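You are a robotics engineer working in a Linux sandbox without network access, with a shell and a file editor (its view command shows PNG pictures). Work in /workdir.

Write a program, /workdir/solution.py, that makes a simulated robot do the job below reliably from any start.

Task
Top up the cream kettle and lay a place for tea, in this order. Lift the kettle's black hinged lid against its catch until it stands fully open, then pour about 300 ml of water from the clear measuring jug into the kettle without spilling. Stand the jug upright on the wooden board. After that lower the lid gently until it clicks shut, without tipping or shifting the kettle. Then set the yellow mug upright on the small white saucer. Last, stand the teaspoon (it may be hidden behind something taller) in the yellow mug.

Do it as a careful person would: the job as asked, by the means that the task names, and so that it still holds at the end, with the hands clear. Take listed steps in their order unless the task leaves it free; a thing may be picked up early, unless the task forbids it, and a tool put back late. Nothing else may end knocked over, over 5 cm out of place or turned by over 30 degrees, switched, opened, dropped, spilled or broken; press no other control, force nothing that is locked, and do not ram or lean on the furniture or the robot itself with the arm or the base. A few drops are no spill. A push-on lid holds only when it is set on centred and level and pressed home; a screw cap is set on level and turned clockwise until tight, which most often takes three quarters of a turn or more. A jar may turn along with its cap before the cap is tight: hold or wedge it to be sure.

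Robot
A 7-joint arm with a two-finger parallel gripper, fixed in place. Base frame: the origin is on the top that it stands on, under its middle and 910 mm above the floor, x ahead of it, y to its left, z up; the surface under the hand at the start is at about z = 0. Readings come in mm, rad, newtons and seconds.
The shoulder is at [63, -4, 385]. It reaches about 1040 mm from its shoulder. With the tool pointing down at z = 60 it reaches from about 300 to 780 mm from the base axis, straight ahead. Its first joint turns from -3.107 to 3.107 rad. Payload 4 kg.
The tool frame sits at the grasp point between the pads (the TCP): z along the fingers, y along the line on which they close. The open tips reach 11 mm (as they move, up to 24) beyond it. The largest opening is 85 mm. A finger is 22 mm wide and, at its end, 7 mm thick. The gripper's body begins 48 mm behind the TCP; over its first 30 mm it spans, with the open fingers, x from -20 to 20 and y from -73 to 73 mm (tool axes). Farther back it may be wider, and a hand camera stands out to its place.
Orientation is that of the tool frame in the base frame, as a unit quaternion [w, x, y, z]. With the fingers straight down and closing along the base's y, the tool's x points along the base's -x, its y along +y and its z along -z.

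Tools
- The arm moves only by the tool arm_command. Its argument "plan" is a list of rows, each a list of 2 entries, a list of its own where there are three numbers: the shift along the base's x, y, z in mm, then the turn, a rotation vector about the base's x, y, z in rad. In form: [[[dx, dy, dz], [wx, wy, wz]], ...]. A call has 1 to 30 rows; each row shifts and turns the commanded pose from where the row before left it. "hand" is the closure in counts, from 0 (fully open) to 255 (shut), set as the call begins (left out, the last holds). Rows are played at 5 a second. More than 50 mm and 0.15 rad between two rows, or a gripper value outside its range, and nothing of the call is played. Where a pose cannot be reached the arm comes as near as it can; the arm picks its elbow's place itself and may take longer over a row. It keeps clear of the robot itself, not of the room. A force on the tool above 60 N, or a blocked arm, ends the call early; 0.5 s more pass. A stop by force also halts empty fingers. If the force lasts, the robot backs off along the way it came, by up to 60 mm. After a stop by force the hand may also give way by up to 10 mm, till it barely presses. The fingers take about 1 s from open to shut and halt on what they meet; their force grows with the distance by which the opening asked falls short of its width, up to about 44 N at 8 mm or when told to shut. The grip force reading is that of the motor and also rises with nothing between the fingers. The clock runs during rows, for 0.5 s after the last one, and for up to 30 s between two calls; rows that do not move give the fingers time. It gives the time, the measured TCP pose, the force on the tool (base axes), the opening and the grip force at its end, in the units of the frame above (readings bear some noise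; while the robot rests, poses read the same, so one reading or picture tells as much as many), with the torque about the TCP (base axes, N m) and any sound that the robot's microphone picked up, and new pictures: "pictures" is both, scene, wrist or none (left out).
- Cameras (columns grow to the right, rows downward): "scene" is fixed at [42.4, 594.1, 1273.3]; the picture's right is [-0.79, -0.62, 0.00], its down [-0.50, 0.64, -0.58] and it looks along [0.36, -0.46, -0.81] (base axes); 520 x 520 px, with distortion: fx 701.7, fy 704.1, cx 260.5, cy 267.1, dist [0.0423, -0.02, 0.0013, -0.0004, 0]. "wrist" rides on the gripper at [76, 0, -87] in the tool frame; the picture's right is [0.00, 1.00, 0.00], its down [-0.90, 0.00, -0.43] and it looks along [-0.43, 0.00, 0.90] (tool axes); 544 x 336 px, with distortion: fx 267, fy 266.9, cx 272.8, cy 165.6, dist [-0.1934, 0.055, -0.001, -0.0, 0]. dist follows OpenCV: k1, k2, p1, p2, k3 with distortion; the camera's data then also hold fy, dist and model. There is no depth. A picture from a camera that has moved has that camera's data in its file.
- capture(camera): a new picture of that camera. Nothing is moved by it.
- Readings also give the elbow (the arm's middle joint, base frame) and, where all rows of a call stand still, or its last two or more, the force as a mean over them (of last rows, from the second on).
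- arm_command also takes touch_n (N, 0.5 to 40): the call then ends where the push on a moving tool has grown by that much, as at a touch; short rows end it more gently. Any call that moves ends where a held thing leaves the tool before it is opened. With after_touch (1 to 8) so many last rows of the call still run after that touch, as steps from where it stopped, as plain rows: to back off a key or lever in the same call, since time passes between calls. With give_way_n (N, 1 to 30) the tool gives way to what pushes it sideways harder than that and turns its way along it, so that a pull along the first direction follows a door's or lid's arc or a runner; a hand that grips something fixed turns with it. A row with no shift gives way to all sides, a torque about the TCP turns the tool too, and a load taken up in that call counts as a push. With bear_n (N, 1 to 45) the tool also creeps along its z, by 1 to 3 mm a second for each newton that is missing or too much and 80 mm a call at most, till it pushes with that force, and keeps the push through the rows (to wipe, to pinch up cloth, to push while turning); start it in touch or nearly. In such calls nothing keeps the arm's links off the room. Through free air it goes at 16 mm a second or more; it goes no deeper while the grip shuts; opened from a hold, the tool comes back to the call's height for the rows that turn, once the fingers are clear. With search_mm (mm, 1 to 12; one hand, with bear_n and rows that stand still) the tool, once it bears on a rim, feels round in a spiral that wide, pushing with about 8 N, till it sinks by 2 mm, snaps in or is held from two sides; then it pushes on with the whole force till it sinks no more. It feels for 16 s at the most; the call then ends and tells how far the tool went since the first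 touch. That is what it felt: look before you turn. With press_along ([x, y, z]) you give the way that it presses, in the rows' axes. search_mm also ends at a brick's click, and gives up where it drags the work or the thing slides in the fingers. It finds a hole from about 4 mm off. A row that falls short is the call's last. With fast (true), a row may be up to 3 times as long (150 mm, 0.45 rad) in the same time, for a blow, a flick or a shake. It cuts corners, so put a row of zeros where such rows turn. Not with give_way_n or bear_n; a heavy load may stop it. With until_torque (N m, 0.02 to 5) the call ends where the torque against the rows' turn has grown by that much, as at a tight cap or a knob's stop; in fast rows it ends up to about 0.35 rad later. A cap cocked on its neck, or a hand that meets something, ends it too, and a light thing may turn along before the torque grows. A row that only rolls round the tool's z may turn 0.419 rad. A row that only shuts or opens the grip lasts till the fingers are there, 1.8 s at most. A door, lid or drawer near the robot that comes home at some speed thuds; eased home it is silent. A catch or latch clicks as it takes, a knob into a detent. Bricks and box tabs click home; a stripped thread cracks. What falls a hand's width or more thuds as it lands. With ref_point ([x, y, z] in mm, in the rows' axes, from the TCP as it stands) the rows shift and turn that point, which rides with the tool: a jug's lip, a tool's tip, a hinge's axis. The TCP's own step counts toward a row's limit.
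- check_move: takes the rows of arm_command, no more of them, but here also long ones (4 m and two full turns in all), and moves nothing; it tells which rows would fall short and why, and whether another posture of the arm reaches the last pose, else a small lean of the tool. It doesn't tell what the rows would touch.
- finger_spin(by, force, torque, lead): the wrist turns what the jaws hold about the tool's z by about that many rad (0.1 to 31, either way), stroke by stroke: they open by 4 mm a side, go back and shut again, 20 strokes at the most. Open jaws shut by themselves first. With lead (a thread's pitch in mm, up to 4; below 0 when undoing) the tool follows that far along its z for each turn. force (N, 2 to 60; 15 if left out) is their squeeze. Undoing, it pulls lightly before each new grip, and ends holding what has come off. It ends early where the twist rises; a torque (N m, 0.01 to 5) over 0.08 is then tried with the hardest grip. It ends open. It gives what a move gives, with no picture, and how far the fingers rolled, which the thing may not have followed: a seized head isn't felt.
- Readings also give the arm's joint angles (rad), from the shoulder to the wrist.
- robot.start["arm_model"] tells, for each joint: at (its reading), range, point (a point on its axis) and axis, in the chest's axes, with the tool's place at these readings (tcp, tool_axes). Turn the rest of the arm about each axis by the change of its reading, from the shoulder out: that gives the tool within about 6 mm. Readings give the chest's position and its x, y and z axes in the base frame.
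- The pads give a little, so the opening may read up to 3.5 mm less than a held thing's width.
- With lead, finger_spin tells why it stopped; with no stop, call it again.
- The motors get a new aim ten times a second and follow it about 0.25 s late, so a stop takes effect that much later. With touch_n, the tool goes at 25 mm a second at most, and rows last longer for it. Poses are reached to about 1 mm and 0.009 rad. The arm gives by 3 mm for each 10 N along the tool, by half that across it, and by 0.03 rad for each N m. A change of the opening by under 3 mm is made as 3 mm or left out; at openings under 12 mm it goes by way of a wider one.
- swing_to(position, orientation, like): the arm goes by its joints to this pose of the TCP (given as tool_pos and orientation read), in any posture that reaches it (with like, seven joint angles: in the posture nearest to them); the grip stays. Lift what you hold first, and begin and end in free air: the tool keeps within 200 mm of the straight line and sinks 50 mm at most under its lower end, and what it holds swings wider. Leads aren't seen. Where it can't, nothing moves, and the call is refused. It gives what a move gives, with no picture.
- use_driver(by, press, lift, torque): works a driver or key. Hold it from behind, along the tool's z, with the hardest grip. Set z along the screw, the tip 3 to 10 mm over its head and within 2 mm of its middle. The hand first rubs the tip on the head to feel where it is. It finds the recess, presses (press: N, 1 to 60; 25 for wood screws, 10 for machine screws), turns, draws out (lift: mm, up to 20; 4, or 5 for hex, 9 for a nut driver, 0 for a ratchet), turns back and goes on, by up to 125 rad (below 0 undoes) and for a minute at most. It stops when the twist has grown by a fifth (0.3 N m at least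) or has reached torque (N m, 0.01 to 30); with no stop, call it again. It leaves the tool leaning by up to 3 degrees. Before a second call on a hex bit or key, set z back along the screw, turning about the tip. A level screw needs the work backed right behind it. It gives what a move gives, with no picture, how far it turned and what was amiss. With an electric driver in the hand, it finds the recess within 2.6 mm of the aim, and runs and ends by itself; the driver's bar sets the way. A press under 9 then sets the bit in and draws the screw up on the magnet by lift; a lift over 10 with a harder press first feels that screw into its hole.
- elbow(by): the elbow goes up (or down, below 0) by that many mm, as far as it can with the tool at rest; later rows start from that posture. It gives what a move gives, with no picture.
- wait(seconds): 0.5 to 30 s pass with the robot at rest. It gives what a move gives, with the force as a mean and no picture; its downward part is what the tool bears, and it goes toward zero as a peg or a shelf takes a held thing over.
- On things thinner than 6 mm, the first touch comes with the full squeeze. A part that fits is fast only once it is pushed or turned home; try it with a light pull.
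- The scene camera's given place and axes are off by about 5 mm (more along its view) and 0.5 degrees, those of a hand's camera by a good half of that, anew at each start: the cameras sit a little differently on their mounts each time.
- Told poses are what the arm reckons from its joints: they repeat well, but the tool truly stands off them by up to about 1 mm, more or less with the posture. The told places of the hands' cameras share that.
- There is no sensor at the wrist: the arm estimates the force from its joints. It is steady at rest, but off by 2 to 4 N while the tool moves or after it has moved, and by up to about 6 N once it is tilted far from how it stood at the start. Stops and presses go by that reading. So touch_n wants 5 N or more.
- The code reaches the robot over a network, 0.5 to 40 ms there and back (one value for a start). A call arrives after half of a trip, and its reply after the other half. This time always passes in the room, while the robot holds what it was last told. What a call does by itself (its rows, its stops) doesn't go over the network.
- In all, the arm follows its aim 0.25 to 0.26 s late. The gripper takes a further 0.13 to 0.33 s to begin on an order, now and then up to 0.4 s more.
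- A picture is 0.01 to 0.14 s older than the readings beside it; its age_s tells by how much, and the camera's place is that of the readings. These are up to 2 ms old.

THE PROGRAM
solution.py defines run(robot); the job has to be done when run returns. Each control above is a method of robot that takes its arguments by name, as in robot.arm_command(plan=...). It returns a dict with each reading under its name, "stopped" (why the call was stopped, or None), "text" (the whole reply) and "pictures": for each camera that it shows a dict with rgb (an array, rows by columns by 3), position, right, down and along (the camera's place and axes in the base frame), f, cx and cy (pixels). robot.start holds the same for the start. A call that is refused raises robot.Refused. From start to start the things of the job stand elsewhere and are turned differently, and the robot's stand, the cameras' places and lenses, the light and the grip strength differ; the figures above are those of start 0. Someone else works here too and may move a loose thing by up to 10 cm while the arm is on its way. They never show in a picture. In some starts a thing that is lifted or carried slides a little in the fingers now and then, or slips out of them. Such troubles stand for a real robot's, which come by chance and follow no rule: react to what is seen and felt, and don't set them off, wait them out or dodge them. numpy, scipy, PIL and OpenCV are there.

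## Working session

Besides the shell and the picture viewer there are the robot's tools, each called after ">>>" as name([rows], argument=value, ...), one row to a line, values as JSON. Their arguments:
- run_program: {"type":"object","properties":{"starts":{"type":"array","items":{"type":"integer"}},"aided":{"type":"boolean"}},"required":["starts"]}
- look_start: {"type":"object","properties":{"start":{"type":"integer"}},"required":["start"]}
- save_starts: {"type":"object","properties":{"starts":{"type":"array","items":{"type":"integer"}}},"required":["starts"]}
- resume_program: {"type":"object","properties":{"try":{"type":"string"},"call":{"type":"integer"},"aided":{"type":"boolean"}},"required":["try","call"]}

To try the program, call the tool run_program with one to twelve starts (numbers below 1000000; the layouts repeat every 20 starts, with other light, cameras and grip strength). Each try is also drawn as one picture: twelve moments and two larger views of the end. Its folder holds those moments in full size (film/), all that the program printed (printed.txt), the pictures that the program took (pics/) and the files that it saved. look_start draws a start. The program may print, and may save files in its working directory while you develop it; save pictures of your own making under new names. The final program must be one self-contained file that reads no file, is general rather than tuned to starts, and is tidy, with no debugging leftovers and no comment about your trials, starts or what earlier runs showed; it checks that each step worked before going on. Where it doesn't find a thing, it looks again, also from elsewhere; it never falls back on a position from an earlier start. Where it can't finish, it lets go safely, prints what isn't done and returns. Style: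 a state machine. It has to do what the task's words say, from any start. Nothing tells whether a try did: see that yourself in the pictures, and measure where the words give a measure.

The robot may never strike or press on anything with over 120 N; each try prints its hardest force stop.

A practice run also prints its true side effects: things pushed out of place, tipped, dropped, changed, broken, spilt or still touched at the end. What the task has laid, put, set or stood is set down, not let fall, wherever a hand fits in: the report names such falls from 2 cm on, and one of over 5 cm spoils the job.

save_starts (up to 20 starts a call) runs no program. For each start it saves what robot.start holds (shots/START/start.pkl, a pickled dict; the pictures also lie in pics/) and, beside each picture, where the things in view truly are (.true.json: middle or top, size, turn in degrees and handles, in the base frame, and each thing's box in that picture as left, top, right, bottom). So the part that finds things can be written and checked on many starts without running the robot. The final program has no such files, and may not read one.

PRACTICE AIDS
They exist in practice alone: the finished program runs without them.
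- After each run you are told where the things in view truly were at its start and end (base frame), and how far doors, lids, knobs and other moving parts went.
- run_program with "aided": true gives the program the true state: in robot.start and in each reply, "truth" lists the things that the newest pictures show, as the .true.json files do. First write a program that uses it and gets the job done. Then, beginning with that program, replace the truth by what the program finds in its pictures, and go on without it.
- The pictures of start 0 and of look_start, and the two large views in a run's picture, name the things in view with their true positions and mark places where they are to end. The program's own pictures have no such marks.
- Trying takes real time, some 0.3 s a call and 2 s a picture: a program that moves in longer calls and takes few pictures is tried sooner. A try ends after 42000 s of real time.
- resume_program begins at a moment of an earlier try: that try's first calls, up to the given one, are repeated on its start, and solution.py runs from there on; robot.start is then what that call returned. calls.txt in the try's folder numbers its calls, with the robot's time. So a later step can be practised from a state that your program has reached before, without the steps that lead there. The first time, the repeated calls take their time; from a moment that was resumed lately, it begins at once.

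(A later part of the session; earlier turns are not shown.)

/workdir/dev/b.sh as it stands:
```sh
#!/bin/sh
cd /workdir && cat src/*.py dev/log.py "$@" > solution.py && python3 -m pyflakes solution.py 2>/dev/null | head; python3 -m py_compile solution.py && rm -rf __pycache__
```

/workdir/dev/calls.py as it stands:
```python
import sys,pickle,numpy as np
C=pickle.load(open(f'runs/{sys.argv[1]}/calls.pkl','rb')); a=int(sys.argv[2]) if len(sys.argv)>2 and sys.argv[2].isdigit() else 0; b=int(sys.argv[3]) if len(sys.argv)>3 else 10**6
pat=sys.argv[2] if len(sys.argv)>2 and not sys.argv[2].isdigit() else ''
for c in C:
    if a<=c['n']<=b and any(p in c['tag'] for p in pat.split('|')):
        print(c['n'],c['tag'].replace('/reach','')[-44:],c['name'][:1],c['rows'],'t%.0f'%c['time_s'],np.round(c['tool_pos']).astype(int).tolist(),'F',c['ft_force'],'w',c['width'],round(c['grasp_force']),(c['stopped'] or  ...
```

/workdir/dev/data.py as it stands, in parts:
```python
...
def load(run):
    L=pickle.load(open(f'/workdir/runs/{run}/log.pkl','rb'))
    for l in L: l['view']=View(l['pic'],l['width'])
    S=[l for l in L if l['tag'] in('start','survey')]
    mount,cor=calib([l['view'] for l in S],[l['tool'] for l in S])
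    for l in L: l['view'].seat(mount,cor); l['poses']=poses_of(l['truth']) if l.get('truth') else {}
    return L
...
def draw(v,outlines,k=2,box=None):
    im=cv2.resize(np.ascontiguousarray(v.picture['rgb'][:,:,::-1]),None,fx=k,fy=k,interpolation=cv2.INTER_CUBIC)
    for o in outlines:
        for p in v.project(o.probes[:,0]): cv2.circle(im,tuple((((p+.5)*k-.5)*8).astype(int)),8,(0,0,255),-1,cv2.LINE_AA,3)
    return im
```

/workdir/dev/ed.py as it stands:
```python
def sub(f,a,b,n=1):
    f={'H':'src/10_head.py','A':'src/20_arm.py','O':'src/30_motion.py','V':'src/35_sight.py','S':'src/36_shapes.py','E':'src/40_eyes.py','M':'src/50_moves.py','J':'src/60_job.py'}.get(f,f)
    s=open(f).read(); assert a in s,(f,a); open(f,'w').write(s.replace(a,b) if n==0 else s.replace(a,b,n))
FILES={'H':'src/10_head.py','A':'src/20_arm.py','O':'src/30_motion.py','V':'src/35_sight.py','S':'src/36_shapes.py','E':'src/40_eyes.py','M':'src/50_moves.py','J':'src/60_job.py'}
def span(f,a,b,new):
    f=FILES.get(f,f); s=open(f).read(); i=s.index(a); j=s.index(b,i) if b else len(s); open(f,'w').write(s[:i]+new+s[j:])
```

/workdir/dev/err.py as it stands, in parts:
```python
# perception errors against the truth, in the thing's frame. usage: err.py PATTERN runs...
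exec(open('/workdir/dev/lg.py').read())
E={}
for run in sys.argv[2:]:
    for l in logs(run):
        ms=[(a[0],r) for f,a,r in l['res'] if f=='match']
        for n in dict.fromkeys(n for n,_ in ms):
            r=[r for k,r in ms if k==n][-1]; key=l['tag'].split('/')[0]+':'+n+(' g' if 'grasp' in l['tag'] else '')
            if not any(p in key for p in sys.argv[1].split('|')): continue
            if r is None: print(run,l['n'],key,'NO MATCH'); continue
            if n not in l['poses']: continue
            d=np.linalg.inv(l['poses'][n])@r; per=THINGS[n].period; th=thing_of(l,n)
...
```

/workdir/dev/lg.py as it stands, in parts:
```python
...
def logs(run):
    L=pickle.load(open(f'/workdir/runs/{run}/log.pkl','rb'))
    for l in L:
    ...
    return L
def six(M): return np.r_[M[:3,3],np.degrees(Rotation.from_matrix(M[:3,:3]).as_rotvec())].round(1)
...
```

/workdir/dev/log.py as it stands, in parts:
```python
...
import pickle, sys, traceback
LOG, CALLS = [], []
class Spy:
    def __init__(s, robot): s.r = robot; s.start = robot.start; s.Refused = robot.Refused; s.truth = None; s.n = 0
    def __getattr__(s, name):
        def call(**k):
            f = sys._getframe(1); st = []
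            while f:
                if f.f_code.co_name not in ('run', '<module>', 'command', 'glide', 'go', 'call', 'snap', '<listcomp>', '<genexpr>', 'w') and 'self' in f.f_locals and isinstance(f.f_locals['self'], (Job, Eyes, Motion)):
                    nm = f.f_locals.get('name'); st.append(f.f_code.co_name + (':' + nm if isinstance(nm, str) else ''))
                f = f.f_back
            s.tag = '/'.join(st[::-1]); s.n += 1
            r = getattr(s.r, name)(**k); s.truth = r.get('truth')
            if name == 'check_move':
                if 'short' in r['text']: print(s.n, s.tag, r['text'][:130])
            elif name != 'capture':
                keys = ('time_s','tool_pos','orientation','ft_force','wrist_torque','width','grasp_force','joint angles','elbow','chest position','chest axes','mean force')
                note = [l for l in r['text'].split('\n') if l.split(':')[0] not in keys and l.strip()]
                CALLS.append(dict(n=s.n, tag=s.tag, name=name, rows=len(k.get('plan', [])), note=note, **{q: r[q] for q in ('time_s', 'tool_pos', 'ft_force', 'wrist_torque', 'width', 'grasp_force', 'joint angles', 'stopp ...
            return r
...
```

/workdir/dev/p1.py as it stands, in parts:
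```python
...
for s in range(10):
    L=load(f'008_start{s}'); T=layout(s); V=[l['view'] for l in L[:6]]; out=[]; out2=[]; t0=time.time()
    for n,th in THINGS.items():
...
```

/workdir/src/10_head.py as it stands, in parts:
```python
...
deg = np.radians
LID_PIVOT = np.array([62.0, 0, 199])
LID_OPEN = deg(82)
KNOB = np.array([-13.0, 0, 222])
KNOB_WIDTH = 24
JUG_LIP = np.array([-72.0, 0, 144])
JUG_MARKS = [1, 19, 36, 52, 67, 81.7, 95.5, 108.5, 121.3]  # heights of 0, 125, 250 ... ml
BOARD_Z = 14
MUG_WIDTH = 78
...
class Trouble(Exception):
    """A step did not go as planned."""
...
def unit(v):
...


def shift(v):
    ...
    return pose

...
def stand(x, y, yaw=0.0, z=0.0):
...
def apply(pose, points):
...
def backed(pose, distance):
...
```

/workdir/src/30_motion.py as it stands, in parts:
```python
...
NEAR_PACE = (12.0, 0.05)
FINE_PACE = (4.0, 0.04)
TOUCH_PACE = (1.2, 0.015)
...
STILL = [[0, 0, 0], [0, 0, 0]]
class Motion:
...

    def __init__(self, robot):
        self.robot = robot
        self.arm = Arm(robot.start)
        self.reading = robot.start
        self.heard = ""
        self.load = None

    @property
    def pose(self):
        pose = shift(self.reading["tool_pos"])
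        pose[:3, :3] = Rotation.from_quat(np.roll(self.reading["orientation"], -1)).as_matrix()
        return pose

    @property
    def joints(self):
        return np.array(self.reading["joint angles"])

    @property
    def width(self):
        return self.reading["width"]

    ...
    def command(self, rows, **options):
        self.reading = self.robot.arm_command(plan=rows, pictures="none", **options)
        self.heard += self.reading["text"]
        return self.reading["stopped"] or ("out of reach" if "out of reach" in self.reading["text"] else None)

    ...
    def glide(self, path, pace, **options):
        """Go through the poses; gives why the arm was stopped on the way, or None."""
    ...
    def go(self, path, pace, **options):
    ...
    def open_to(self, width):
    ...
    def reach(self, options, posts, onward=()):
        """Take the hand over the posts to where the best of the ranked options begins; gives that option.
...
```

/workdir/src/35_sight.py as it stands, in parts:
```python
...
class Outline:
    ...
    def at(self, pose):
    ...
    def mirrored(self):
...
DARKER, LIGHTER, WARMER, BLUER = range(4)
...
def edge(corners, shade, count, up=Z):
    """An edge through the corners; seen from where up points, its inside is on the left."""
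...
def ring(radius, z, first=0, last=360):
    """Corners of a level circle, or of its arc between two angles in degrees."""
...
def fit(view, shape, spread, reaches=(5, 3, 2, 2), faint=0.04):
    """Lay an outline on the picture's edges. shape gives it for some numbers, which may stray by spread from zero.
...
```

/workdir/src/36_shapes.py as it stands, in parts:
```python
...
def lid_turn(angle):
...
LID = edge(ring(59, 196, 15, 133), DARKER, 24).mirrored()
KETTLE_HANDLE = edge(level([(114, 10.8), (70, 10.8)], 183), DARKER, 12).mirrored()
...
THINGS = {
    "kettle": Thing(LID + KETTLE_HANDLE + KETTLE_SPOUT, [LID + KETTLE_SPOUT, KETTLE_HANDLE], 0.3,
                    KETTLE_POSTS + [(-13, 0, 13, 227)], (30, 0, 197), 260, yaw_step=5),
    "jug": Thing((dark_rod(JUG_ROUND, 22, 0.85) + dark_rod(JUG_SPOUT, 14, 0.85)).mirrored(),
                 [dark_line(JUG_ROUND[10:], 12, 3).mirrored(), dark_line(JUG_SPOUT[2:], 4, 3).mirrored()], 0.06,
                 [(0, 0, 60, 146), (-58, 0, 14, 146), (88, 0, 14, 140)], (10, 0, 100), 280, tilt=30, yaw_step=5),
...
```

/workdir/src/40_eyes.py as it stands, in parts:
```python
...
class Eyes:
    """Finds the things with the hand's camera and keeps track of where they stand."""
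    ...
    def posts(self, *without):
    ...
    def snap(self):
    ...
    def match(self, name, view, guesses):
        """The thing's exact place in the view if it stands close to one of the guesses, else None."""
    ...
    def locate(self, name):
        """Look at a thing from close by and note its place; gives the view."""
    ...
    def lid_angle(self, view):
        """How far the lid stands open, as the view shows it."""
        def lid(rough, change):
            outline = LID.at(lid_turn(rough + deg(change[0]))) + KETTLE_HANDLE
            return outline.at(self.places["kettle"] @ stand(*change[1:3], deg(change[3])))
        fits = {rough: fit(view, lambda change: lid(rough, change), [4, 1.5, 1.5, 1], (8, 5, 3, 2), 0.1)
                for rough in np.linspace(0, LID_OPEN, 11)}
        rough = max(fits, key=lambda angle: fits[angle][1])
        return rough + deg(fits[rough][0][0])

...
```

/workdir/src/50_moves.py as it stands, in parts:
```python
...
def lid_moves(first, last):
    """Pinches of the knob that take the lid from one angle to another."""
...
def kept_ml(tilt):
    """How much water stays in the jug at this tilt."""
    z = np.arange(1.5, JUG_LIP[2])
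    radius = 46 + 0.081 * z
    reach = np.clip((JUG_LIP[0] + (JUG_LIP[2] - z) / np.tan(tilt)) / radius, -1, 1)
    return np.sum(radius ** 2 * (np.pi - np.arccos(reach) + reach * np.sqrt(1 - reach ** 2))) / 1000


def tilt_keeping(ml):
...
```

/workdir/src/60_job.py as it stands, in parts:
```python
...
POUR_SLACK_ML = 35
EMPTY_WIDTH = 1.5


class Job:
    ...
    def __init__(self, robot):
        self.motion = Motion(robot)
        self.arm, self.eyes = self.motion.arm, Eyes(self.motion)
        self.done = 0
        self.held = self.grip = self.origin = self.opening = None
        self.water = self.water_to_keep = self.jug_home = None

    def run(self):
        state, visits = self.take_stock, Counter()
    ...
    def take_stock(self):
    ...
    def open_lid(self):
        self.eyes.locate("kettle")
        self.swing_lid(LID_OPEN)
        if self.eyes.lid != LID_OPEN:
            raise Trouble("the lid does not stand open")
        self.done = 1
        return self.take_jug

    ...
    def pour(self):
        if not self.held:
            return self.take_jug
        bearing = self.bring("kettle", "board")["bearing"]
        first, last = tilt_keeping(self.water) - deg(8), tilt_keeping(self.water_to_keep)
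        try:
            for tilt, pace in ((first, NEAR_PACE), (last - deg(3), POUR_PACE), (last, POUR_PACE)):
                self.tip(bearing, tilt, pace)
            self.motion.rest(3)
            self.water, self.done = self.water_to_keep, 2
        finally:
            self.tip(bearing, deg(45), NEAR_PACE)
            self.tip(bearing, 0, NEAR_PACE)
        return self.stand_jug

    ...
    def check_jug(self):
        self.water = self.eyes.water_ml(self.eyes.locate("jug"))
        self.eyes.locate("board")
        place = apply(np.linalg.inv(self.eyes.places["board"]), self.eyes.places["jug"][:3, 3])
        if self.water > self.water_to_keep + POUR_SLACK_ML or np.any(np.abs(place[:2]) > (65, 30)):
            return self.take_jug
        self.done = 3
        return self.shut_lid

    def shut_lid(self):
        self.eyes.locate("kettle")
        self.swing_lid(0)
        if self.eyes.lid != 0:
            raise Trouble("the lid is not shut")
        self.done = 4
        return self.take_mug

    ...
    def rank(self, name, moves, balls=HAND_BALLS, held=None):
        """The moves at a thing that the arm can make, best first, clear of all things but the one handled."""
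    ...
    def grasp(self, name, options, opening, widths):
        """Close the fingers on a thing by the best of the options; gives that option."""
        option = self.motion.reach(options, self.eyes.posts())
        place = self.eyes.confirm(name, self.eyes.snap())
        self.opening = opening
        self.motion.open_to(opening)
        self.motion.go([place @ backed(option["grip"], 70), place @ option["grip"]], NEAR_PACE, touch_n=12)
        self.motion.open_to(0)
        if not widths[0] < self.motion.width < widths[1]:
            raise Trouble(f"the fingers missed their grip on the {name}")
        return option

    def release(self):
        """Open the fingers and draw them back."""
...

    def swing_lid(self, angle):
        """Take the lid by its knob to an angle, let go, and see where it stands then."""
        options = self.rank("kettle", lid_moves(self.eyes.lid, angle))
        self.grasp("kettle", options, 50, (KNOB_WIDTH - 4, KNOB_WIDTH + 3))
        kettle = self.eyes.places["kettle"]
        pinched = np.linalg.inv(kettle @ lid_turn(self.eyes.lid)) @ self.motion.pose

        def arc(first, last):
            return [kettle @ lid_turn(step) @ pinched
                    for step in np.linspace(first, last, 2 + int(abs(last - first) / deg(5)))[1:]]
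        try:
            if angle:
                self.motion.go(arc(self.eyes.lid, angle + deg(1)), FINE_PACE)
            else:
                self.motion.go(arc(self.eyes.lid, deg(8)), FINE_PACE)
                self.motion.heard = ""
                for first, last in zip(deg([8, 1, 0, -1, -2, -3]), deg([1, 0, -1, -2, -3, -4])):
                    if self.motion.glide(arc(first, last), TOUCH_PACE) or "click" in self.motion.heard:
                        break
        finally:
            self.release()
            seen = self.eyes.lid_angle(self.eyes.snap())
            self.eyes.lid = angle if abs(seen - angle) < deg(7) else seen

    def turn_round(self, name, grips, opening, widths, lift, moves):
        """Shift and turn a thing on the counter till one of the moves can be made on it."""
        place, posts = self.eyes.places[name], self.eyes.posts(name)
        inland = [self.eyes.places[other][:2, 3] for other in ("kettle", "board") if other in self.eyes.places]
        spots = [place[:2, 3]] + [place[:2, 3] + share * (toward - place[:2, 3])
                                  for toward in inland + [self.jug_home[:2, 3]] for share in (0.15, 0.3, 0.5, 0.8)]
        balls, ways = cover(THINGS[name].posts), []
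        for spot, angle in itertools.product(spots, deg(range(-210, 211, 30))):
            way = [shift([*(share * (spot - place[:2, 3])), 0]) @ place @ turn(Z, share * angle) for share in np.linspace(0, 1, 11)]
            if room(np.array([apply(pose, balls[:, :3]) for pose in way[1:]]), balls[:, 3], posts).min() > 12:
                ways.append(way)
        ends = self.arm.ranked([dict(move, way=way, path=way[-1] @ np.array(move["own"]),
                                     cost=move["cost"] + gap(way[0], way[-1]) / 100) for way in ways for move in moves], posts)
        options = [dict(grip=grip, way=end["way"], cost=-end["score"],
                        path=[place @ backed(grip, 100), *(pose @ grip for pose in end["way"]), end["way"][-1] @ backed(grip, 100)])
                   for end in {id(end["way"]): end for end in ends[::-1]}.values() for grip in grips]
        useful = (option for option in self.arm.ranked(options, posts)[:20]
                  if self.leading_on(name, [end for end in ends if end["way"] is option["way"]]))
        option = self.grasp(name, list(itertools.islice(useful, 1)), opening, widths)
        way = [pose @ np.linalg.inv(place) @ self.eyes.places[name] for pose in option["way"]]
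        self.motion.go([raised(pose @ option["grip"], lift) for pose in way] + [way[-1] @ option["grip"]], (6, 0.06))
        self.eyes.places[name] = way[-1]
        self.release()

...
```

```bash
cd /workdir; python3 dev/calls.py 013_start12 'swing_lid' | head -10;  python3 dev/calls.py 013_start4 45 100 | cut -c1-150; python3 dev/lg.py 'check_grip' 4 013_start4 | head -12;  python3 -c "
import cv2; a=cv2.imread('/workdir/view/a.png'); cv2.imwrite('/workdir/view/a.png',cv2.resize(a[:672],None,fx=.8,fy=.8))"
```

```text
27 open_lid/swing_lid/grasp:kettle/travel a 19 t45 [633, 92, 323] F [1.3, -1.9, -2.0] w 85.2 0  
29 open_lid/swing_lid/grasp:kettle/open_to a 3 t47 [633, 92, 323] F [1.3, -2.0, -1.9] w 49.2 0  
30 open_lid/swing_lid/grasp:kettle a 9 t51 [659, 48, 235] F [2.1, -1.0, -0.4] w 49.2 0  
31 open_lid/swing_lid/grasp:kettle/open_to a 3 t53 [660, 49, 236] F [4.5, -0.2, -0.1] w 23.6 30  
32 open_lid/swing_lid a 30 t60 [659, -8, 284] F [5.5, -1.0, -4.8] w 23.6 31  
33 open_lid/swing_lid a 21 t64 [659, -60, 285] F [1.2, 0.4, -13.3] w 23.6 30  
34 open_lid/swing_lid/release/open_to a 3 t66 [658, -60, 286] F [2.7, -0.7, -1.0] w 49.6 0  
35 open_lid/swing_lid/release a 9 t68 [636, -143, 339] F [2.0, 0.7, -0.6] w 49.6 0  
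36 open_lid/swing_lid/release/open_to a 3 t70 [636, -143, 339] F [2.0, 0.6, -0.5] w 85.2 0  
85 open_lid/swing_lid/grasp:kettle/travel a 18 t128 [630, 90, 314] F [2.2, -1.2, -1.4] w 85.2 0  
46 take_jug/lift:jug/grasp:jug/travel a 30 t83 [434, 200, 312] F [-0.2, -1.0, -1.9] w 85.1 0  
47 take_jug/lift:jug/grasp:jug/travel a 30 t89 [418, 348, 299] F [1.2, 0.9, 1.7] w 85.1 0  
48 take_jug/lift:jug/grasp:jug/travel a 4 t90 [387, 303, 143] F [0.6, 2.7, 0.5] w 85.1 0  
50 take_jug/lift:jug/grasp:jug/open_to a 3 t93 [387, 302, 143] F [1.0, 1.9, 0.7] w 20.7 0  
51 take_jug/lift:jug/grasp:jug a 9 t97 [368, 226, 86] F [0.9, 3.4, 1.0] w 20.7 0  
52 take_jug/lift:jug/grasp:jug/open_to a 3 t99 [368, 226, 86] F [3.9, 3.4, 1.8] w 10.1 40  
53 take_jug/lift:jug a 3 t100 [368, 227, 96] F [1.7, 2.8, -4.2] w 10.1 40  
54 take_jug/lift:jug a 17 t104 [368, 227, 298] F [0.9, 0.5, -6.6] w 9.7 40  
57 g:kettle/recheck:kettle/peek/view_from/carry a 30 t111 [734, 150, 324] F [-1.2, 0.3, -3.9] w 9.7 40  
58 g:kettle/recheck:kettle/peek/view_from/carry a 2 t113 [758, 146, 326] F [0.3, 0.6, -2.4] w 9.7 40  
61 pour/bring:kettle/carry a 30 t120 [516, -102, 357] F [1.4, 1.1, -3.0] w 9.7 40  
62 pour/bring:kettle/carry a 2 t121 [498, -115, 332] F [0.8, 1.1, -2.1] w 9.7 40  
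64 pour/tip a 19 t125 [508, -108, 351] F [0.2, 0.3, -1.5] w 9.7 40  
66 pour/tip a 30 t133 [524, -99, 349] F [-0.6, 1.9, -2.6] w 9.7 40  
67 pour/tip a 21 t137 [541, -90, 356] F [0.0, 2.1, -1.8] w 9.7 40  
69 pour/tip a 7 t139 [548, -85, 364] F [-0.3, 1.5, -2.1] w 9.7 39  
70 pour/rest w 0 t143 [548, -84, 364] F [-0.3, 1.5, -1.7] w 9.7 40  
72 pour/tip a 11 t146 [507, -108, 351] F [1.8, 3.2, -1.9] w 9.7 39  
74 pour/tip a 21 t150 [497, -114, 333] F [0.2, -0.1, -0.8] w 9.7 39  
77 ing:board/recheck:board/peek/view_from/carry a 30 t158 [620, 186, 464] F [1.8, -0.7, -0.8] w 9.7 40  
78 ing:board/recheck:board/peek/view_from/carry a 8 t160 [588, 236, 344] F [0.3, 0.4, 0.7] w 9.7 40  
81 stand_jug/set_down:board/bring:board/carry a 30 t167 [394, -55, 342] F [1.1, 2.3, -2.1] w 9.7 40  
82 stand_jug/set_down:board/bring:board/carry a 2 t168 [376, -64, 315] F [1.4, 2.4, -2.0] w 9.7 40  
84 stand_jug/set_down:board/lower a 17 t176 [376, -64, 117] F [1.1, 2.8, -0.6] w 9.7 40  
85 stand_jug/set_down:board/lower a 16 t179 [376, -63, 107] F [0.1, 3.1, -0.9] w 9.7 40 stopped in row 13: the force on the tool changed by as much as
86 and_jug/set_down:board/lower/release/open_to a 3 t181 [376, -63, 107] F [-0.2, 2.5, 1.3] w 20.7 0  
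87 stand_jug/set_down:board/lower/release a 9 t183 [422, 7, 161] F [1.0, 2.5, -0.4] w 20.7 0  
88 and_jug/set_down:board/lower/release/open_to a 3 t185 [422, 7, 161] F [1.1, 2.5, -0.4] w 85.1 0  
90 check_jug/locate:jug/look/view_from/travel a 14 t189 [418, -8, 245] F [-0.5, 0.8, 2.4] w 85.1 0  
93 check_jug/locate:board/look/view_from/travel a 21 t194 [446, -91, 243] F [0.5, 1.6, 1.9] w 85.1 0  
96 take_jug/locate:kettle/look/view_from/travel a 18 t198 [628, -37, 417] F [0.2, 0.1, 0.9] w 85.1 0  
99 take_jug/locate:jug/look/view_from/travel a 30 t205 [432, 1, 288] F [0.3, 0.9, 1.7] w 85.1 0  
100 take_jug/locate:jug/look/view_from/travel a 4 t206 [418, -7, 245] F [1.1, 0.9, 3.2] w 85.1 0  
013_start4 55 grip_on jug [ 1.8 -5.1 -6.6 -0.7 -1.1  1.9] {'centre': [444.0, 201.0, 278.0], 'yaw': 166.0, 'tilt': 2} est [446. 202. 280.] 0.8
013_start4 63 grip_on jug [ 0.9  2.5 -0.9  0.6 -0.4 -0.5] {'centre': [572.0, -83.0, 313.0], 'yaw': -151.0, 'tilt': 2} est [573. -82. 313.] 1.0
013_start4 65 grip_on jug [-0.5 -0.5  0.4 -0.3  0.3  0. ] {'centre': [551.0, -93.0, 282.0], 'yaw': -151.0, 'tilt': 45} est [552. -92. 281.] 44.3
013_start4 68 grip_on jug [ 0.6  1.8 -0.8  0.5 -0.4 -0.4] {'centre': [558.0, -90.0, 275.0], 'yaw': -153.0, 'tilt': 67} est [560. -90. 274.] 66.7
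013_start4 71 grip_on jug [-0.1  0.4 -0.1  0.1  0.  -0.1] {'centre': [562.0, -85.0, 283.0], 'yaw': -151.0, 'tilt': 69} est [563. -85. 281.] 68.6
013_start4 73 grip_on jug [ 0.3  1.  -0.3  0.4 -0.2 -0.2] {'centre': [549.0, -93.0, 281.0], 'yaw': -151.0, 'tilt': 46} est [550. -94. 280.] 45.5
013_start4 75 grip_on jug [-0.5 -2.1  1.1 -0.6  0.4  0.6] {'centre': [570.0, -79.0, 315.0], 'yaw': -150.0, 'tilt': 0} est [571. -78. 315.] 0.4
013_start4 83 grip_on jug [-0.1 -4.1 -1.2 -1.4  0.1  0.9] {'centre': [440.0, -113.0, 294.0], 'yaw': 145.0, 'tilt': 1} est [ 442. -112.  295.] 1.1
013_start4 110 grip_on jug [ 1.1 -3.7 -1.8 -1.3 -0.7  0.8] {'centre': [440.0, -113.0, 295.0], 'yaw': 142.0, 'tilt': 2} est [ 443. -112.  297.] 1.1
013_start4 123 grip_on jug [ 0.1 -0.7 -1.8  0.8 -0.1  0.8] {'centre': [570.0, -80.0, 310.0], 'yaw': -150.0, 'tilt': 2} est [571. -79. 311.] 0.9
013_start4 125 grip_on jug [ 1.5  4.2 -1.8  1.2 -1.  -1. ] {'centre': [554.0, -91.0, 272.0], 'yaw': -152.0, 'tilt': 56} est [555. -92. 270.] 55.8
013_start4 127 grip_on jug [-0.4 -0.8  0.4 -0.3  0.3  0.2] {'centre': [560.0, -86.0, 277.0], 'yaw': -150.0, 'tilt': 66} est [561. -86. 275.] 65.6
```

View /workdir/view/a.png

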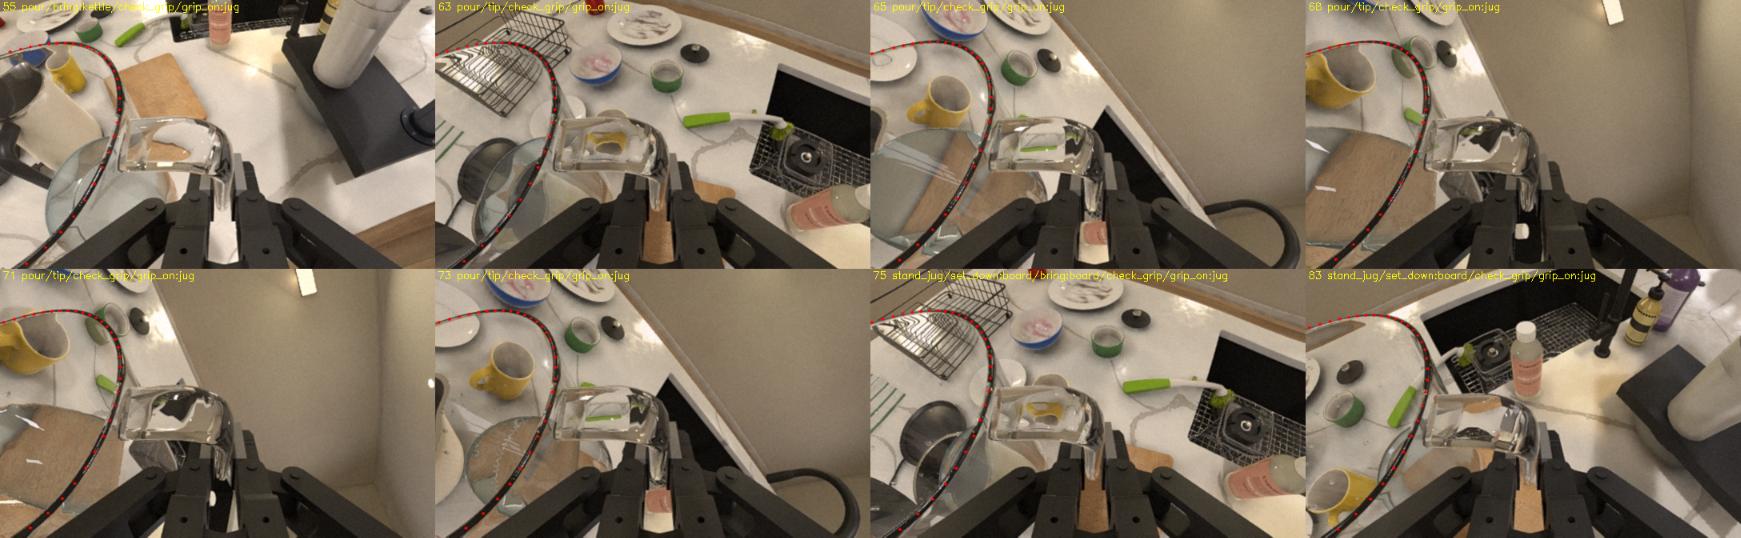

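```bash
cd /workdir && cat > dev/t.py <<'E'
exec(open('/workdir/dev/lg.py').read())
L=logs('013_start4'); out=[]
for l in L:
    for f,a,r in l['res']:
        if f=='grip_on' and 'tip' in l['tag']:
            t=np.degrees(np.arccos((l['view'].tool@np.linalg.inv(r))[2,2]))
            if t>67.5: out.append((l['n'],round(float(t),1),l['T']['measuring jug']['tilt']))
        if f=='water_ml': out.append(round(r))
print(out)
print('target',np.degrees(tilt_keeping(75)))
for lip in (-72,-62,-58,-56,-54):
    JUG_LIP[0]=lip; print(lip,[round(kept_ml(deg(t))) for t in (50,55,60,65,68.6,69.5,72,75,78,80)])
l=[l for l in logs('013_start12') if l['tag'].endswith('swing_lid')][0]
K=l['places']['kettle']; print(six(np.linalg.inv(K)@l['poses']['kettle']))
e=Eyes.__new__(Eyes); e.places=l['places']
for rough in np.linspace(0,LID_OPEN,11):
    lid=lambda c:(LID.at(lid_turn(rough+deg(c[0])))+KETTLE_HANDLE).at(K@stand(*c[1:3],deg(c[3])))
    print(round(np.degrees(rough)),*fit(l['view'],lid,[4,1.5,1.5,1],(8,5,3,2),.1),*fit(l['view'],lid,[4,4,3,2],(16,10,5,3,2),.1))
cv2.imwrite('view/a.png',draw(l['view'],[LID.at(K@lid_turn(LID_OPEN)),LID.at(K)],2)[:500,200:900])
E
python3 dev/t.py; grep -c . runs/013_start4/calls.txt; python3 dev/err.py 'kettle' 013_start12 013_start4 | grep -v "NO M"
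```

```text
[375, (71, 68.6, 69), 163, 163, (130, 68.7, 69), 155, 154, (189, 68.9, 69), 149, 152, (248, 69.1, 70), 144, 148, (307, 68.8, 69), 144, 144, (366, 68.9, 69), 145, 144, (426, 69.6, 70), 143]
target 68.84006468842404
-72 [445, 328, 221, 131, 78, 67, 39, 15, 2, 0]
-62 [545, 434, 322, 221, 157, 142, 104, 64, 31, 14]
-58 [585, 480, 369, 265, 197, 182, 140, 95, 57, 35]
-56 [606, 504, 393, 288, 220, 203, 161, 114, 73, 49]
-54 [627, 528, 418, 313, 243, 226, 183, 134, 91, 66]
[ 6.3 -2.6  0.   0.   0.   0.1]
0 [-3.25  0.43 -2.43 -1.03] 0.5833333333333334 [ 2.28  4.39 -3.93 -0.18] 0.6388888888888888
8 [-6.61  0.71 -2.65 -0.91] 0.5 [ 0.03  7.16 -4.11 -0.07] 0.6666666666666666
16 [-5.08  0.59 -2.23 -1.14] 0.4861111111111111 [-3.29  8.9  -4.27  0.02] 0.6666666666666666
25 [-2.21  0.46 -2.5  -1.  ] 0.4166666666666667 [-2.79 10.55 -3.69 -0.33] 0.6111111111111112
33 [-2.4   0.81 -2.31 -1.1 ] 0.4027777777777778 [-2.79 11.86 -2.98 -0.74] 0.5694444444444444
41 [-0.44 -0.09 -2.34 -1.09] 0.3333333333333333 [-1.38 13.52 -2.81 -0.83] 0.5694444444444444
49 [ 0.69 -0.08 -2.23 -1.14] 0.3333333333333333 [ 6.46 16.36 -2.51 -1.04] 0.625
57 [ 1.81 -0.03 -2.07 -1.23] 0.3472222222222222 [18.04 12.1  -3.52 -0.44] 0.8333333333333334
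66 [10.57  0.35 -1.84 -1.33] 0.4722222222222222 [11.04 11.44 -3.44 -0.47] 0.875
74 [ 5.75  0.45 -1.86 -1.33] 0.5416666666666666 [ 4.11 10.54 -3.38 -0.51] 0.8888888888888888
82 [ 1.23  0.2  -2.31 -1.11] 0.5694444444444444 [-2.16  8.8  -3.48 -0.44] 0.8888888888888888
452
open_lid:kettle 8 mean [1.4 0.3 0.3] sd [0.6 0.2 0.1] max [1.9 0.5 0.4] share>= 0.73
open_lid:kettle g 2 mean [ 1.4  0.1 -0.1] sd [1.3 0.6 0.1] max [2.7 0.6 0.2] share>= 0.94
take_jug:kettle 7 mean [1.7 0.8 0.3] sd [0.2 0.4 0.1] max [2.  1.5 0.4] share>= 0.6
pour:kettle 2 mean [2.9 0.4 1.4] sd [0.6 0.9 2.2] max [3.6 1.3 3.6] share>= 0.65
```

View /workdir/view/a.png

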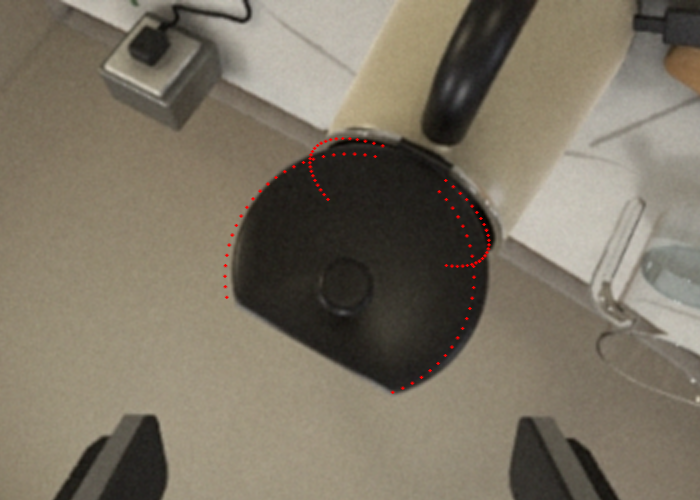

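```bash
cd /workdir && cat > dev/t.py <<'E'
exec(open('/workdir/dev/lg.py').read())
D=[]
for s in range(10):
    for l in load(f'008_start{s}'):
        if l['tag']=='kettle': D.append((f'8_{s}',l['view'],l['poses']['kettle']))
for run in ('009_start4','012_start4','012_start12','013_start4','013_start12'):
    for l in logs(run):
        if 'open_lid' in l['tag'] and l['n']<29 and 'kettle' in l['poses'] and not l['tag'].endswith('swing_lid'): D.append((run[1:3]+run[9:]+('g' if 'grasp' in l['tag'] else ''),l['view'],l['poses']['kettle']))
pickle.dump([(a,v.picture,v.width,v.camera,v.clear,K) for a,v,K in D],open('/tmp/ket.pkl','wb'))
for a,v,K in D:
    cam=apply(np.linalg.inv(K),v.camera[:3,3]).round()
    n1,_=fit(v,lambda c:THINGS['kettle'].outline.at(K@stand(*c[:2],deg(c[2]))),[5,5,8],faint=.05)
    n2,_=fit(v,lambda c:(LID+KETTLE_HANDLE).at(K@stand(*c[:2],deg(c[2]))),[5,5,8],faint=.05)
    n3,_=fit(v,lambda c:(edge(ring(59+c[3],196,15,133),DARKER,24).mirrored()+KETTLE_HANDLE).at(K@stand(*c[:2],deg(c[2]))),[5,5,8,3],faint=.05)
    print(a,cam,n1.round(1),n2.round(1),n3.round(1))
E
python3 dev/t.py
```

```text
8_0 [ 29.   0. 455.] [-0.2 -0.5  0.1] [-0.2 -0.4  0. ] [-0.4 -0.4  0.   0.3]
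8_1 [ 30.   0. 455.] [-0.8  0.1  0.1] [-0.8  0.   0.1] [-1.   0.   0.1  0.2]
8_2 [ 28.   1. 455.] [-0.7 -0.4 -0.5] [-0.7 -0.4 -0.5] [-1.2 -0.4 -0.5  0.5]
8_3 [ 28.  -0. 455.] [-0.5 -0.3  0.3] [-0.5 -0.3  0.4] [-0.5 -0.3  0.4  0.1]
8_4 [ 31.  -0. 462.] [-0.2  1.4  0.1] [-0.2  1.4  0. ] [-0.3  1.4  0.1  0.2]
8_5 [ 32.  -1. 461.] [-0.1 -0.4  0.1] [-0.1 -0.4  0.1] [-0.5 -0.3  0.1  0.4]
8_6 [ 28.   3. 451.] [-1.3  0.   0.5] [-1.3  0.1  0.5] [-1.5 -0.   0.5  0.2]
8_7 [ 30.   2. 461.] [ 0.3 -0.2  0.1] [ 0.3 -0.2  0.1] [ 0.1 -0.1  0.   0.3]
8_8 [ 30.  -2. 456.] [-0.4 -0.1 -0.6] [-0.4 -0.1 -0.6] [-0.4 -0.1 -0.6  0.1]
8_9 [ 30.   1. 456.] [ 0.8 -1.   0.1] [ 0.8 -1.   0.1] [ 0.8 -1.   0.1 -0. ]
094 [ 31.   4. 463.] [-0.1  0.4  0.1] [-0.1  0.4  0.1] [-0.3  0.4  0.2  0.2]
094g [  7.  30. 438.] [0.6 0.1 0.4] [0.6 0.1 0.4] [ 0.3 -0.   0.5  0.3]
124 [ 33.   3. 463.] [0.  0.7 0.1] [0.1 0.8 0.1] [-0.1  0.7  0.1  0.2]
124g [-12. -21. 441.] [ 0.2  0.6 -0.2] [ 0.1  0.6 -0.2] [-0.2  0.6 -0.3  0.4]
1212 [ 37.  -0. 461.] [ 1.5 -0.1  0.4] [ 1.5 -0.1  0.4] [ 1.6 -0.1  0.4 -0.1]
1212g [-41. -19. 441.] [ 2.6 -0.4 -0.1] [ 2.6 -0.4 -0.1] [ 2.3 -0.5  0.   0.3]
134 [ 33.   3. 462.] [-0.1  0.5  0.2] [-0.1  0.5  0.2] [-0.3  0.5  0.2  0.3]
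134g [-12. -22. 441.] [ 0.2  0.6 -0.2] [ 0.2  0.6 -0.2] [-0.2  0.7 -0.3  0.4]
1312 [ 37.   0. 462.] [1.5 0.  0.4] [1.5 0.  0.4] [ 1.5  0.   0.4 -0.1]
1312g [-41. -20. 441.] [ 2.7 -0.5 -0.1] [ 2.6 -0.5 -0.1] [ 2.4 -0.6 -0.   0.3]
```

```bash
cd /workdir && python3 - <<'E'
exec(open('dev/ed.py').read())
sub('E','[4, 1.5, 1.5, 1], (8, 5, 3, 2), 0.1)','[4, 3, 3, 2], (16, 10, 5, 3, 2), 0.1)')
E
cat > dev/x2.py <<'E'
def SETUP(job,robot):
    m,e=job.motion,job.eyes
    def truth():
        e.snap(); T={t['name']:t for t in LOG[-1]['truth']}; k=T.get('kettle',{})
        return k.get('centre'),k.get('yaw'),k.get('tilt'),{q:v for q,v in T.get('kettle lid',{}).items() if q not in('centre','box','size','name','handles')}
    def main():
        e.take_stock()
        for method in ('plain','relief','give'):
          for goal in (LID_OPEN,0):
            try:
                e.locate('kettle'); print(method,truth()[:2])
                option=m.reach(job.rank("kettle", lid_moves(e.lid, goal)), e.posts())
                K=e.match('kettle',e.snap(),[e.places['kettle']]); K=e.places['kettle'] if K is None or e.lid else K
                job.opening=50; m.open_to(50); m.go([K@backed(option['grip'],70),K@option['grip']],NEAR_PACE,touch_n=12)
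                F0=np.array(m.reading['ft_force']); m.open_to(0); out=[(np.array(m.reading['ft_force'])-F0).round().astype(int).tolist()]
                A=deg([0,10,20,30,40,50,60,70,77,83] if goal else [82,70,60,50,40,30,20,10,4,2,1,0,-1,-2,-3])
                for a,b in zip(A,A[1:]):
                    F=np.array(m.reading['ft_force'])-F0; t=unit(K[:3,:3]@np.cross(Y,apply(lid_turn(a),KNOB)-LID_PIVOT)); F-=t*(F@t)
                    d=0.2*F if method=='relief' else 0*F
                    path=[shift(d)@K@lid_turn(s)@np.linalg.inv(K)@m.pose for s in np.linspace(0,b-a,3)[1:]]
                    m.heard=''; st=m.glide(path,FINE_PACE if b>deg(5) else TOUCH_PACE,**(dict(give_way_n=3) if method=='give' else {}))
                    out.append((round(np.degrees(b)),*(np.array(m.reading['ft_force'])-F0).round().astype(int).tolist(),*([l[:40] for l in m.heard.split('\n') if 'heard' in l]),*([st[:30]] if st else [])))
                    if st or ('click' in m.heard and not goal): break
                m.command([STILL]*3); print(str(out).replace(', ',','),'still',(np.array(m.reading['ft_force'])-F0).round(),m.width)
                job.release(); print('   ',round(np.degrees(e.lid_angle(e.snap())),1),truth()); e.lid=goal
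            except Trouble as t: print(t); job.release()
    job.run=main
E
dev/b.sh dev/x2.py
```

```text
(no output)
```

>>> run_program(starts=[12], aided=true)

```text
start 12: the program ran to its end; ended at 268 s after 171 calls; force stops 0; side effects: none; picture: runs/014_start12/film.png
truly, at the start (base frame, mm): kettle lid middle [664.0, 28.0, 199.0], turned to -0.0 degrees (shut 0.0, open 82.0); measuring jug middle [417.0, 141.0, 73.0], turned -14.0 degrees; kettle middle [664.0, 0.0, 98.0], turned -89.0 degrees; board top [430.0, -80.0, 14.0], turned 0.0 degrees; mug middle [676.0, -242.0, 48.0], turned 170.0 degrees; saucer top [850.0, -180.0, 6.0], turned 0.0 degrees; teaspoon middle [752.0, 319.0, 7.0], turned -150.0 degrees
truly, at the end (base frame, mm): kettle lid middle [664.0, 22.0, 199.0], turned to -0.0 degrees (shut 0.0, open 82.0); measuring jug middle [417.0, 141.0, 73.0], turned -14.0 degrees; kettle middle [666.0, -6.0, 98.0], turned -85.0 degrees; board top [430.0, -80.0, 14.0], turned 0.0 degrees; mug middle [676.0, -242.0, 48.0], turned 170.0 degrees; saucer top [850.0, -180.0, 6.0], turned 0.0 degrees; teaspoon middle [752.0, 319.0, 7.0], turned -150.0 degrees; kettle switch middle [572.0, -38.0, 22.0], turned to 0.0 degrees (shut 0.0, open 14.0); wooden board middle [430.0, -80.0, 7.0], turned 0.0 degrees; kettle base middle [912.0, 20.0, 12.0], turned 0.0 degrees
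truly, parts that move: kettle lid turns from 0 (shut) to 82 (open) degrees: -0 at the start, -0 to 82 on the way, -0 at the end; kettle switch turns from 0 (shut) to 14 (open) degrees: -0 at the start, -0 to -0 on the way, 0 at the end
plain ([664.0, 0.0, 98.0], -89.0)
[[0,3,0],(10,3,4,-3),(20,2,4,-2),(30,-1,4,-2),(40,-1,4,-3),(50,0,5,-5),(60,-1,2,-6),(70,0,2,-7),(77,0,2,-8),(83,4,5,-9)] still [ 3.  6. -8.] 24.0
    77.4 ([665.0, -2.0, 98.0], -88.0, 0, {'moves': 'turns', 'axis': [1.0, 0.04, 0.0], 'pivot': [666.0, -32.0, 199.0], 'now': 82.0, 'shut_open': [0.0, 82.0]})
plain ([665.0, -2.0, 98.0], -88.0)
[[1,2,0],(70,-2,1,2),(60,-4,0,4),(50,-3,2,6),(40,-3,3,5),(30,-3,1,5),(20,-1,3,6),(10,0,3,3),(4,-4,1,8),(2,-2,2,6,'heard: click')] still [-2.  2.  6.] 23.6
    1.0 ([666.0, -3.0, 98.0], -88.0, 0, {'moves': 'turns', 'axis': [1.0, 0.04, 0.0], 'pivot': [667.0, -33.0, 199.0], 'now': -0.0, 'shut_open': [0.0, 82.0]})
relief ([666.0, -3.0, 98.0], -88.0)
[[-2,2,0],(10,0,2,-2),(20,0,0,-2),(30,1,1,-5),(40,-1,2,-5),(50,-1,2,-3),(60,2,2,-1),(70,2,2,-2),(77,-2,3,-3),(83,1,5,-1)] still [ 1.  5. -1.] 23.6
    76.3 ([665.0, -4.0, 98.0], -86.0, 0, {'moves': 'turns', 'axis': [1.0, 0.06, 0.0], 'pivot': [667.0, -34.0, 199.0], 'now': 82.0, 'shut_open': [0.0, 82.0]})
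relief ([665.0, -4.0, 98.0], -86.0)
[[-2,0,0],(70,0,0,0),(60,-1,0,3),(50,0,2,3),(40,0,1,4),(30,1,1,4),(20,-2,1,4),(10,2,1,1),(4,-3,-2,3),(2,-4,-3,6),(1,-3,-3,7),(0,0,-2,5,'heard: click')] still [ 2. -2.  6.] 23.6
    1.6 ([666.0, -5.0, 98.0], -86.0, 0, {'moves': 'turns', 'axis': [1.0, 0.07, 0.0], 'pivot': [668.0, -35.0, 199.0], 'now': -0.0, 'shut_open': [0.0, 82.0]})
give ([666.0, -5.0, 98.0], -86.0)
[[0,3,0],(10,-1,1,-1),(20,-2,3,-2),(30,-2,2,-3),(40,1,1,-2),(50,3,2,-2),(60,2,1,-3),(70,0,0,-6),(77,0,0,-6),(83,2,4,-3)] still [ 2.  5. -3.] 23.6
    77.6 ([666.0, -5.0, 98.0], -85.0, 0, {'moves': 'turns', 'axis': [1.0, 0.08, 0.0], 'pivot': [668.0, -35.0, 199.0], 'now': 82.0, 'shut_open': [0.0, 82.0]})
give ([666.0, -5.0, 98.0], -85.0)
[[-2,0,0],(70,-2,0,2),(60,0,0,4),(50,-3,0,6),(40,1,1,4),(30,0,0,5),(20,2,0,3),(10,1,0,2),(4,-2,-2,5),(2,-2,-3,6),(1,-2,-3,8),(0,-2,-2,6,'heard: click')] still [-2. -2.  6.] 23.6
    1.0 ([666.0, -6.0, 98.0], -85.0, 0, {'moves': 'turns', 'axis': [1.0, 0.08, 0.0], 'pivot': [669.0, -36.0, 199.0], 'now': -0.0, 'shut_open': [0.0, 82.0]})
done 0 t 268.2 ml [] lid [77.4, 1.0, 76.3, 1.6, 77.6, 1.0]
```

```bash
cd /workdir && python3 - <<'E'
exec(open('dev/ed.py').read())
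span('J','    def swing_lid(','    def turn_round(','''    def swing_lid(self, goal, angles):
        """Lead the lid by its knob through the angles till it clicks shut or is through, and see if it stays at the goal."""
        options = self.rank("kettle", lid_moves(self.eyes.lid, goal))
        self.grasp("kettle", options, 50, (KNOB_WIDTH - 4, KNOB_WIDTH + 3))
        kettle, clicked = self.eyes.places["kettle"], False
        try:
            for now, then in zip([self.eyes.lid, *angles], angles):
                along = unit(kettle[:3, :3] @ np.cross(Y, apply(lid_turn(now), KNOB) - LID_PIVOT))
                push = self.motion.force - self.free_force
                eased = shift(YIELD * (push - along * (push @ along))) @ self.motion.pose
                self.motion.go([kettle @ lid_turn(step) @ np.linalg.inv(kettle) @ eased for step in np.linspace(0, then - now, 3)[1:]],
                               FINE_PACE if then > deg(5) else TOUCH_PACE)
                clicked = "click" in self.motion.reading["text"]
                if clicked and then < now < deg(12):
                    break
        finally:
            self.release()
            self.eyes.lid = self.eyes.lid_angle(self.eyes.snap())
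        if abs(self.eyes.lid - goal) > deg(10 if goal or clicked else 1.5):
            raise Trouble(f"the lid stands at {np.degrees(self.eyes.lid):.0f} degrees")
        self.eyes.lid = goal

''')
sub('J','''        self.swing_lid(LID_OPEN)
        if self.eyes.lid != LID_OPEN:
            raise Trouble("the lid does not stand open")
''','''        self.swing_lid(LID_OPEN, np.linspace(self.eyes.lid, LID_OPEN + deg(1), 10)[1:])
''')
sub('J','''        self.swing_lid(0)
        if self.eyes.lid != 0:
            raise Trouble("the lid is not shut")
''','''        self.swing_lid(0, [*np.arange(self.eyes.lid, deg(5), -deg(10))[1:], *deg([4, 2, 1, 0, -1, -2, -3])])
''')
sub('J','''        self.motion.open_to(0)
''','''        self.free_force = self.motion.force
        self.motion.open_to(0)
''')
sub('J','self.origin = self.opening = None','self.origin = self.opening = self.free_force = None')
sub('J','EMPTY_WIDTH = 1.5\n','EMPTY_WIDTH = 1.5\nYIELD = 0.2  # mm that the hand gives way for each newton\n')
sub('O','''    @property
    def balls(self):''','''    @property
    def force(self):
        return np.array(self.reading["ft_force"])

    @property
    def balls(self):''')
sub('O','''        self.heard = ""
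''','')
sub('O','''        self.heard += self.reading["text"]
''','',0)
sub('H','JUG_LIP = np.array([-72.0, 0, 144])\n','JUG_LIP = np.array([-72.0, 0, 144])\nJUG_WEIR_X = -61.5  # where the water stands at the rim as the flow dies away\n')
sub('M','(JUG_LIP[0] + (JUG_LIP[2] - z)','(JUG_WEIR_X + (JUG_LIP[2] - z)')
sub('J','tilt_keeping(self.water) - deg(8), tilt_keeping(self.water_to_keep)','tilt_keeping(self.water) - deg(8), tilt_keeping(self.water_to_keep) + self.more_tilt')
sub('J','''        if self.water > self.water_to_keep + POUR_SLACK_ML or np.any(np.abs(place[:2]) > (65, 30)):
            return self.take_jug
''','''        if self.water > self.water_to_keep + POUR_SLACK_ML:
            self.more_tilt += 0.7 * (tilt_keeping(self.water_to_keep) - tilt_keeping(self.water))
            return self.take_jug
        if np.any(np.abs(place[:2]) > (75, 35)):
            return self.take_jug
''')
sub('J','''        self.water = self.water_to_keep = self.jug_home = None
''','''        self.water = self.water_to_keep = self.jug_home = None
        self.more_tilt = 0
''')
sub('dev/log.py',"s.tag = '/'.join(st[::-1]); s.n += 1","s.tag = '/'.join(st[::-1]); s.n += 1\n            if s.n > MAXCALLS: raise RuntimeError('too many calls')")
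sub('dev/log.py',"LOG, CALLS = [], []","LOG, CALLS = [], []\nMAXCALLS = 330")
E
dev/b.sh
```

```text
(no output)
```

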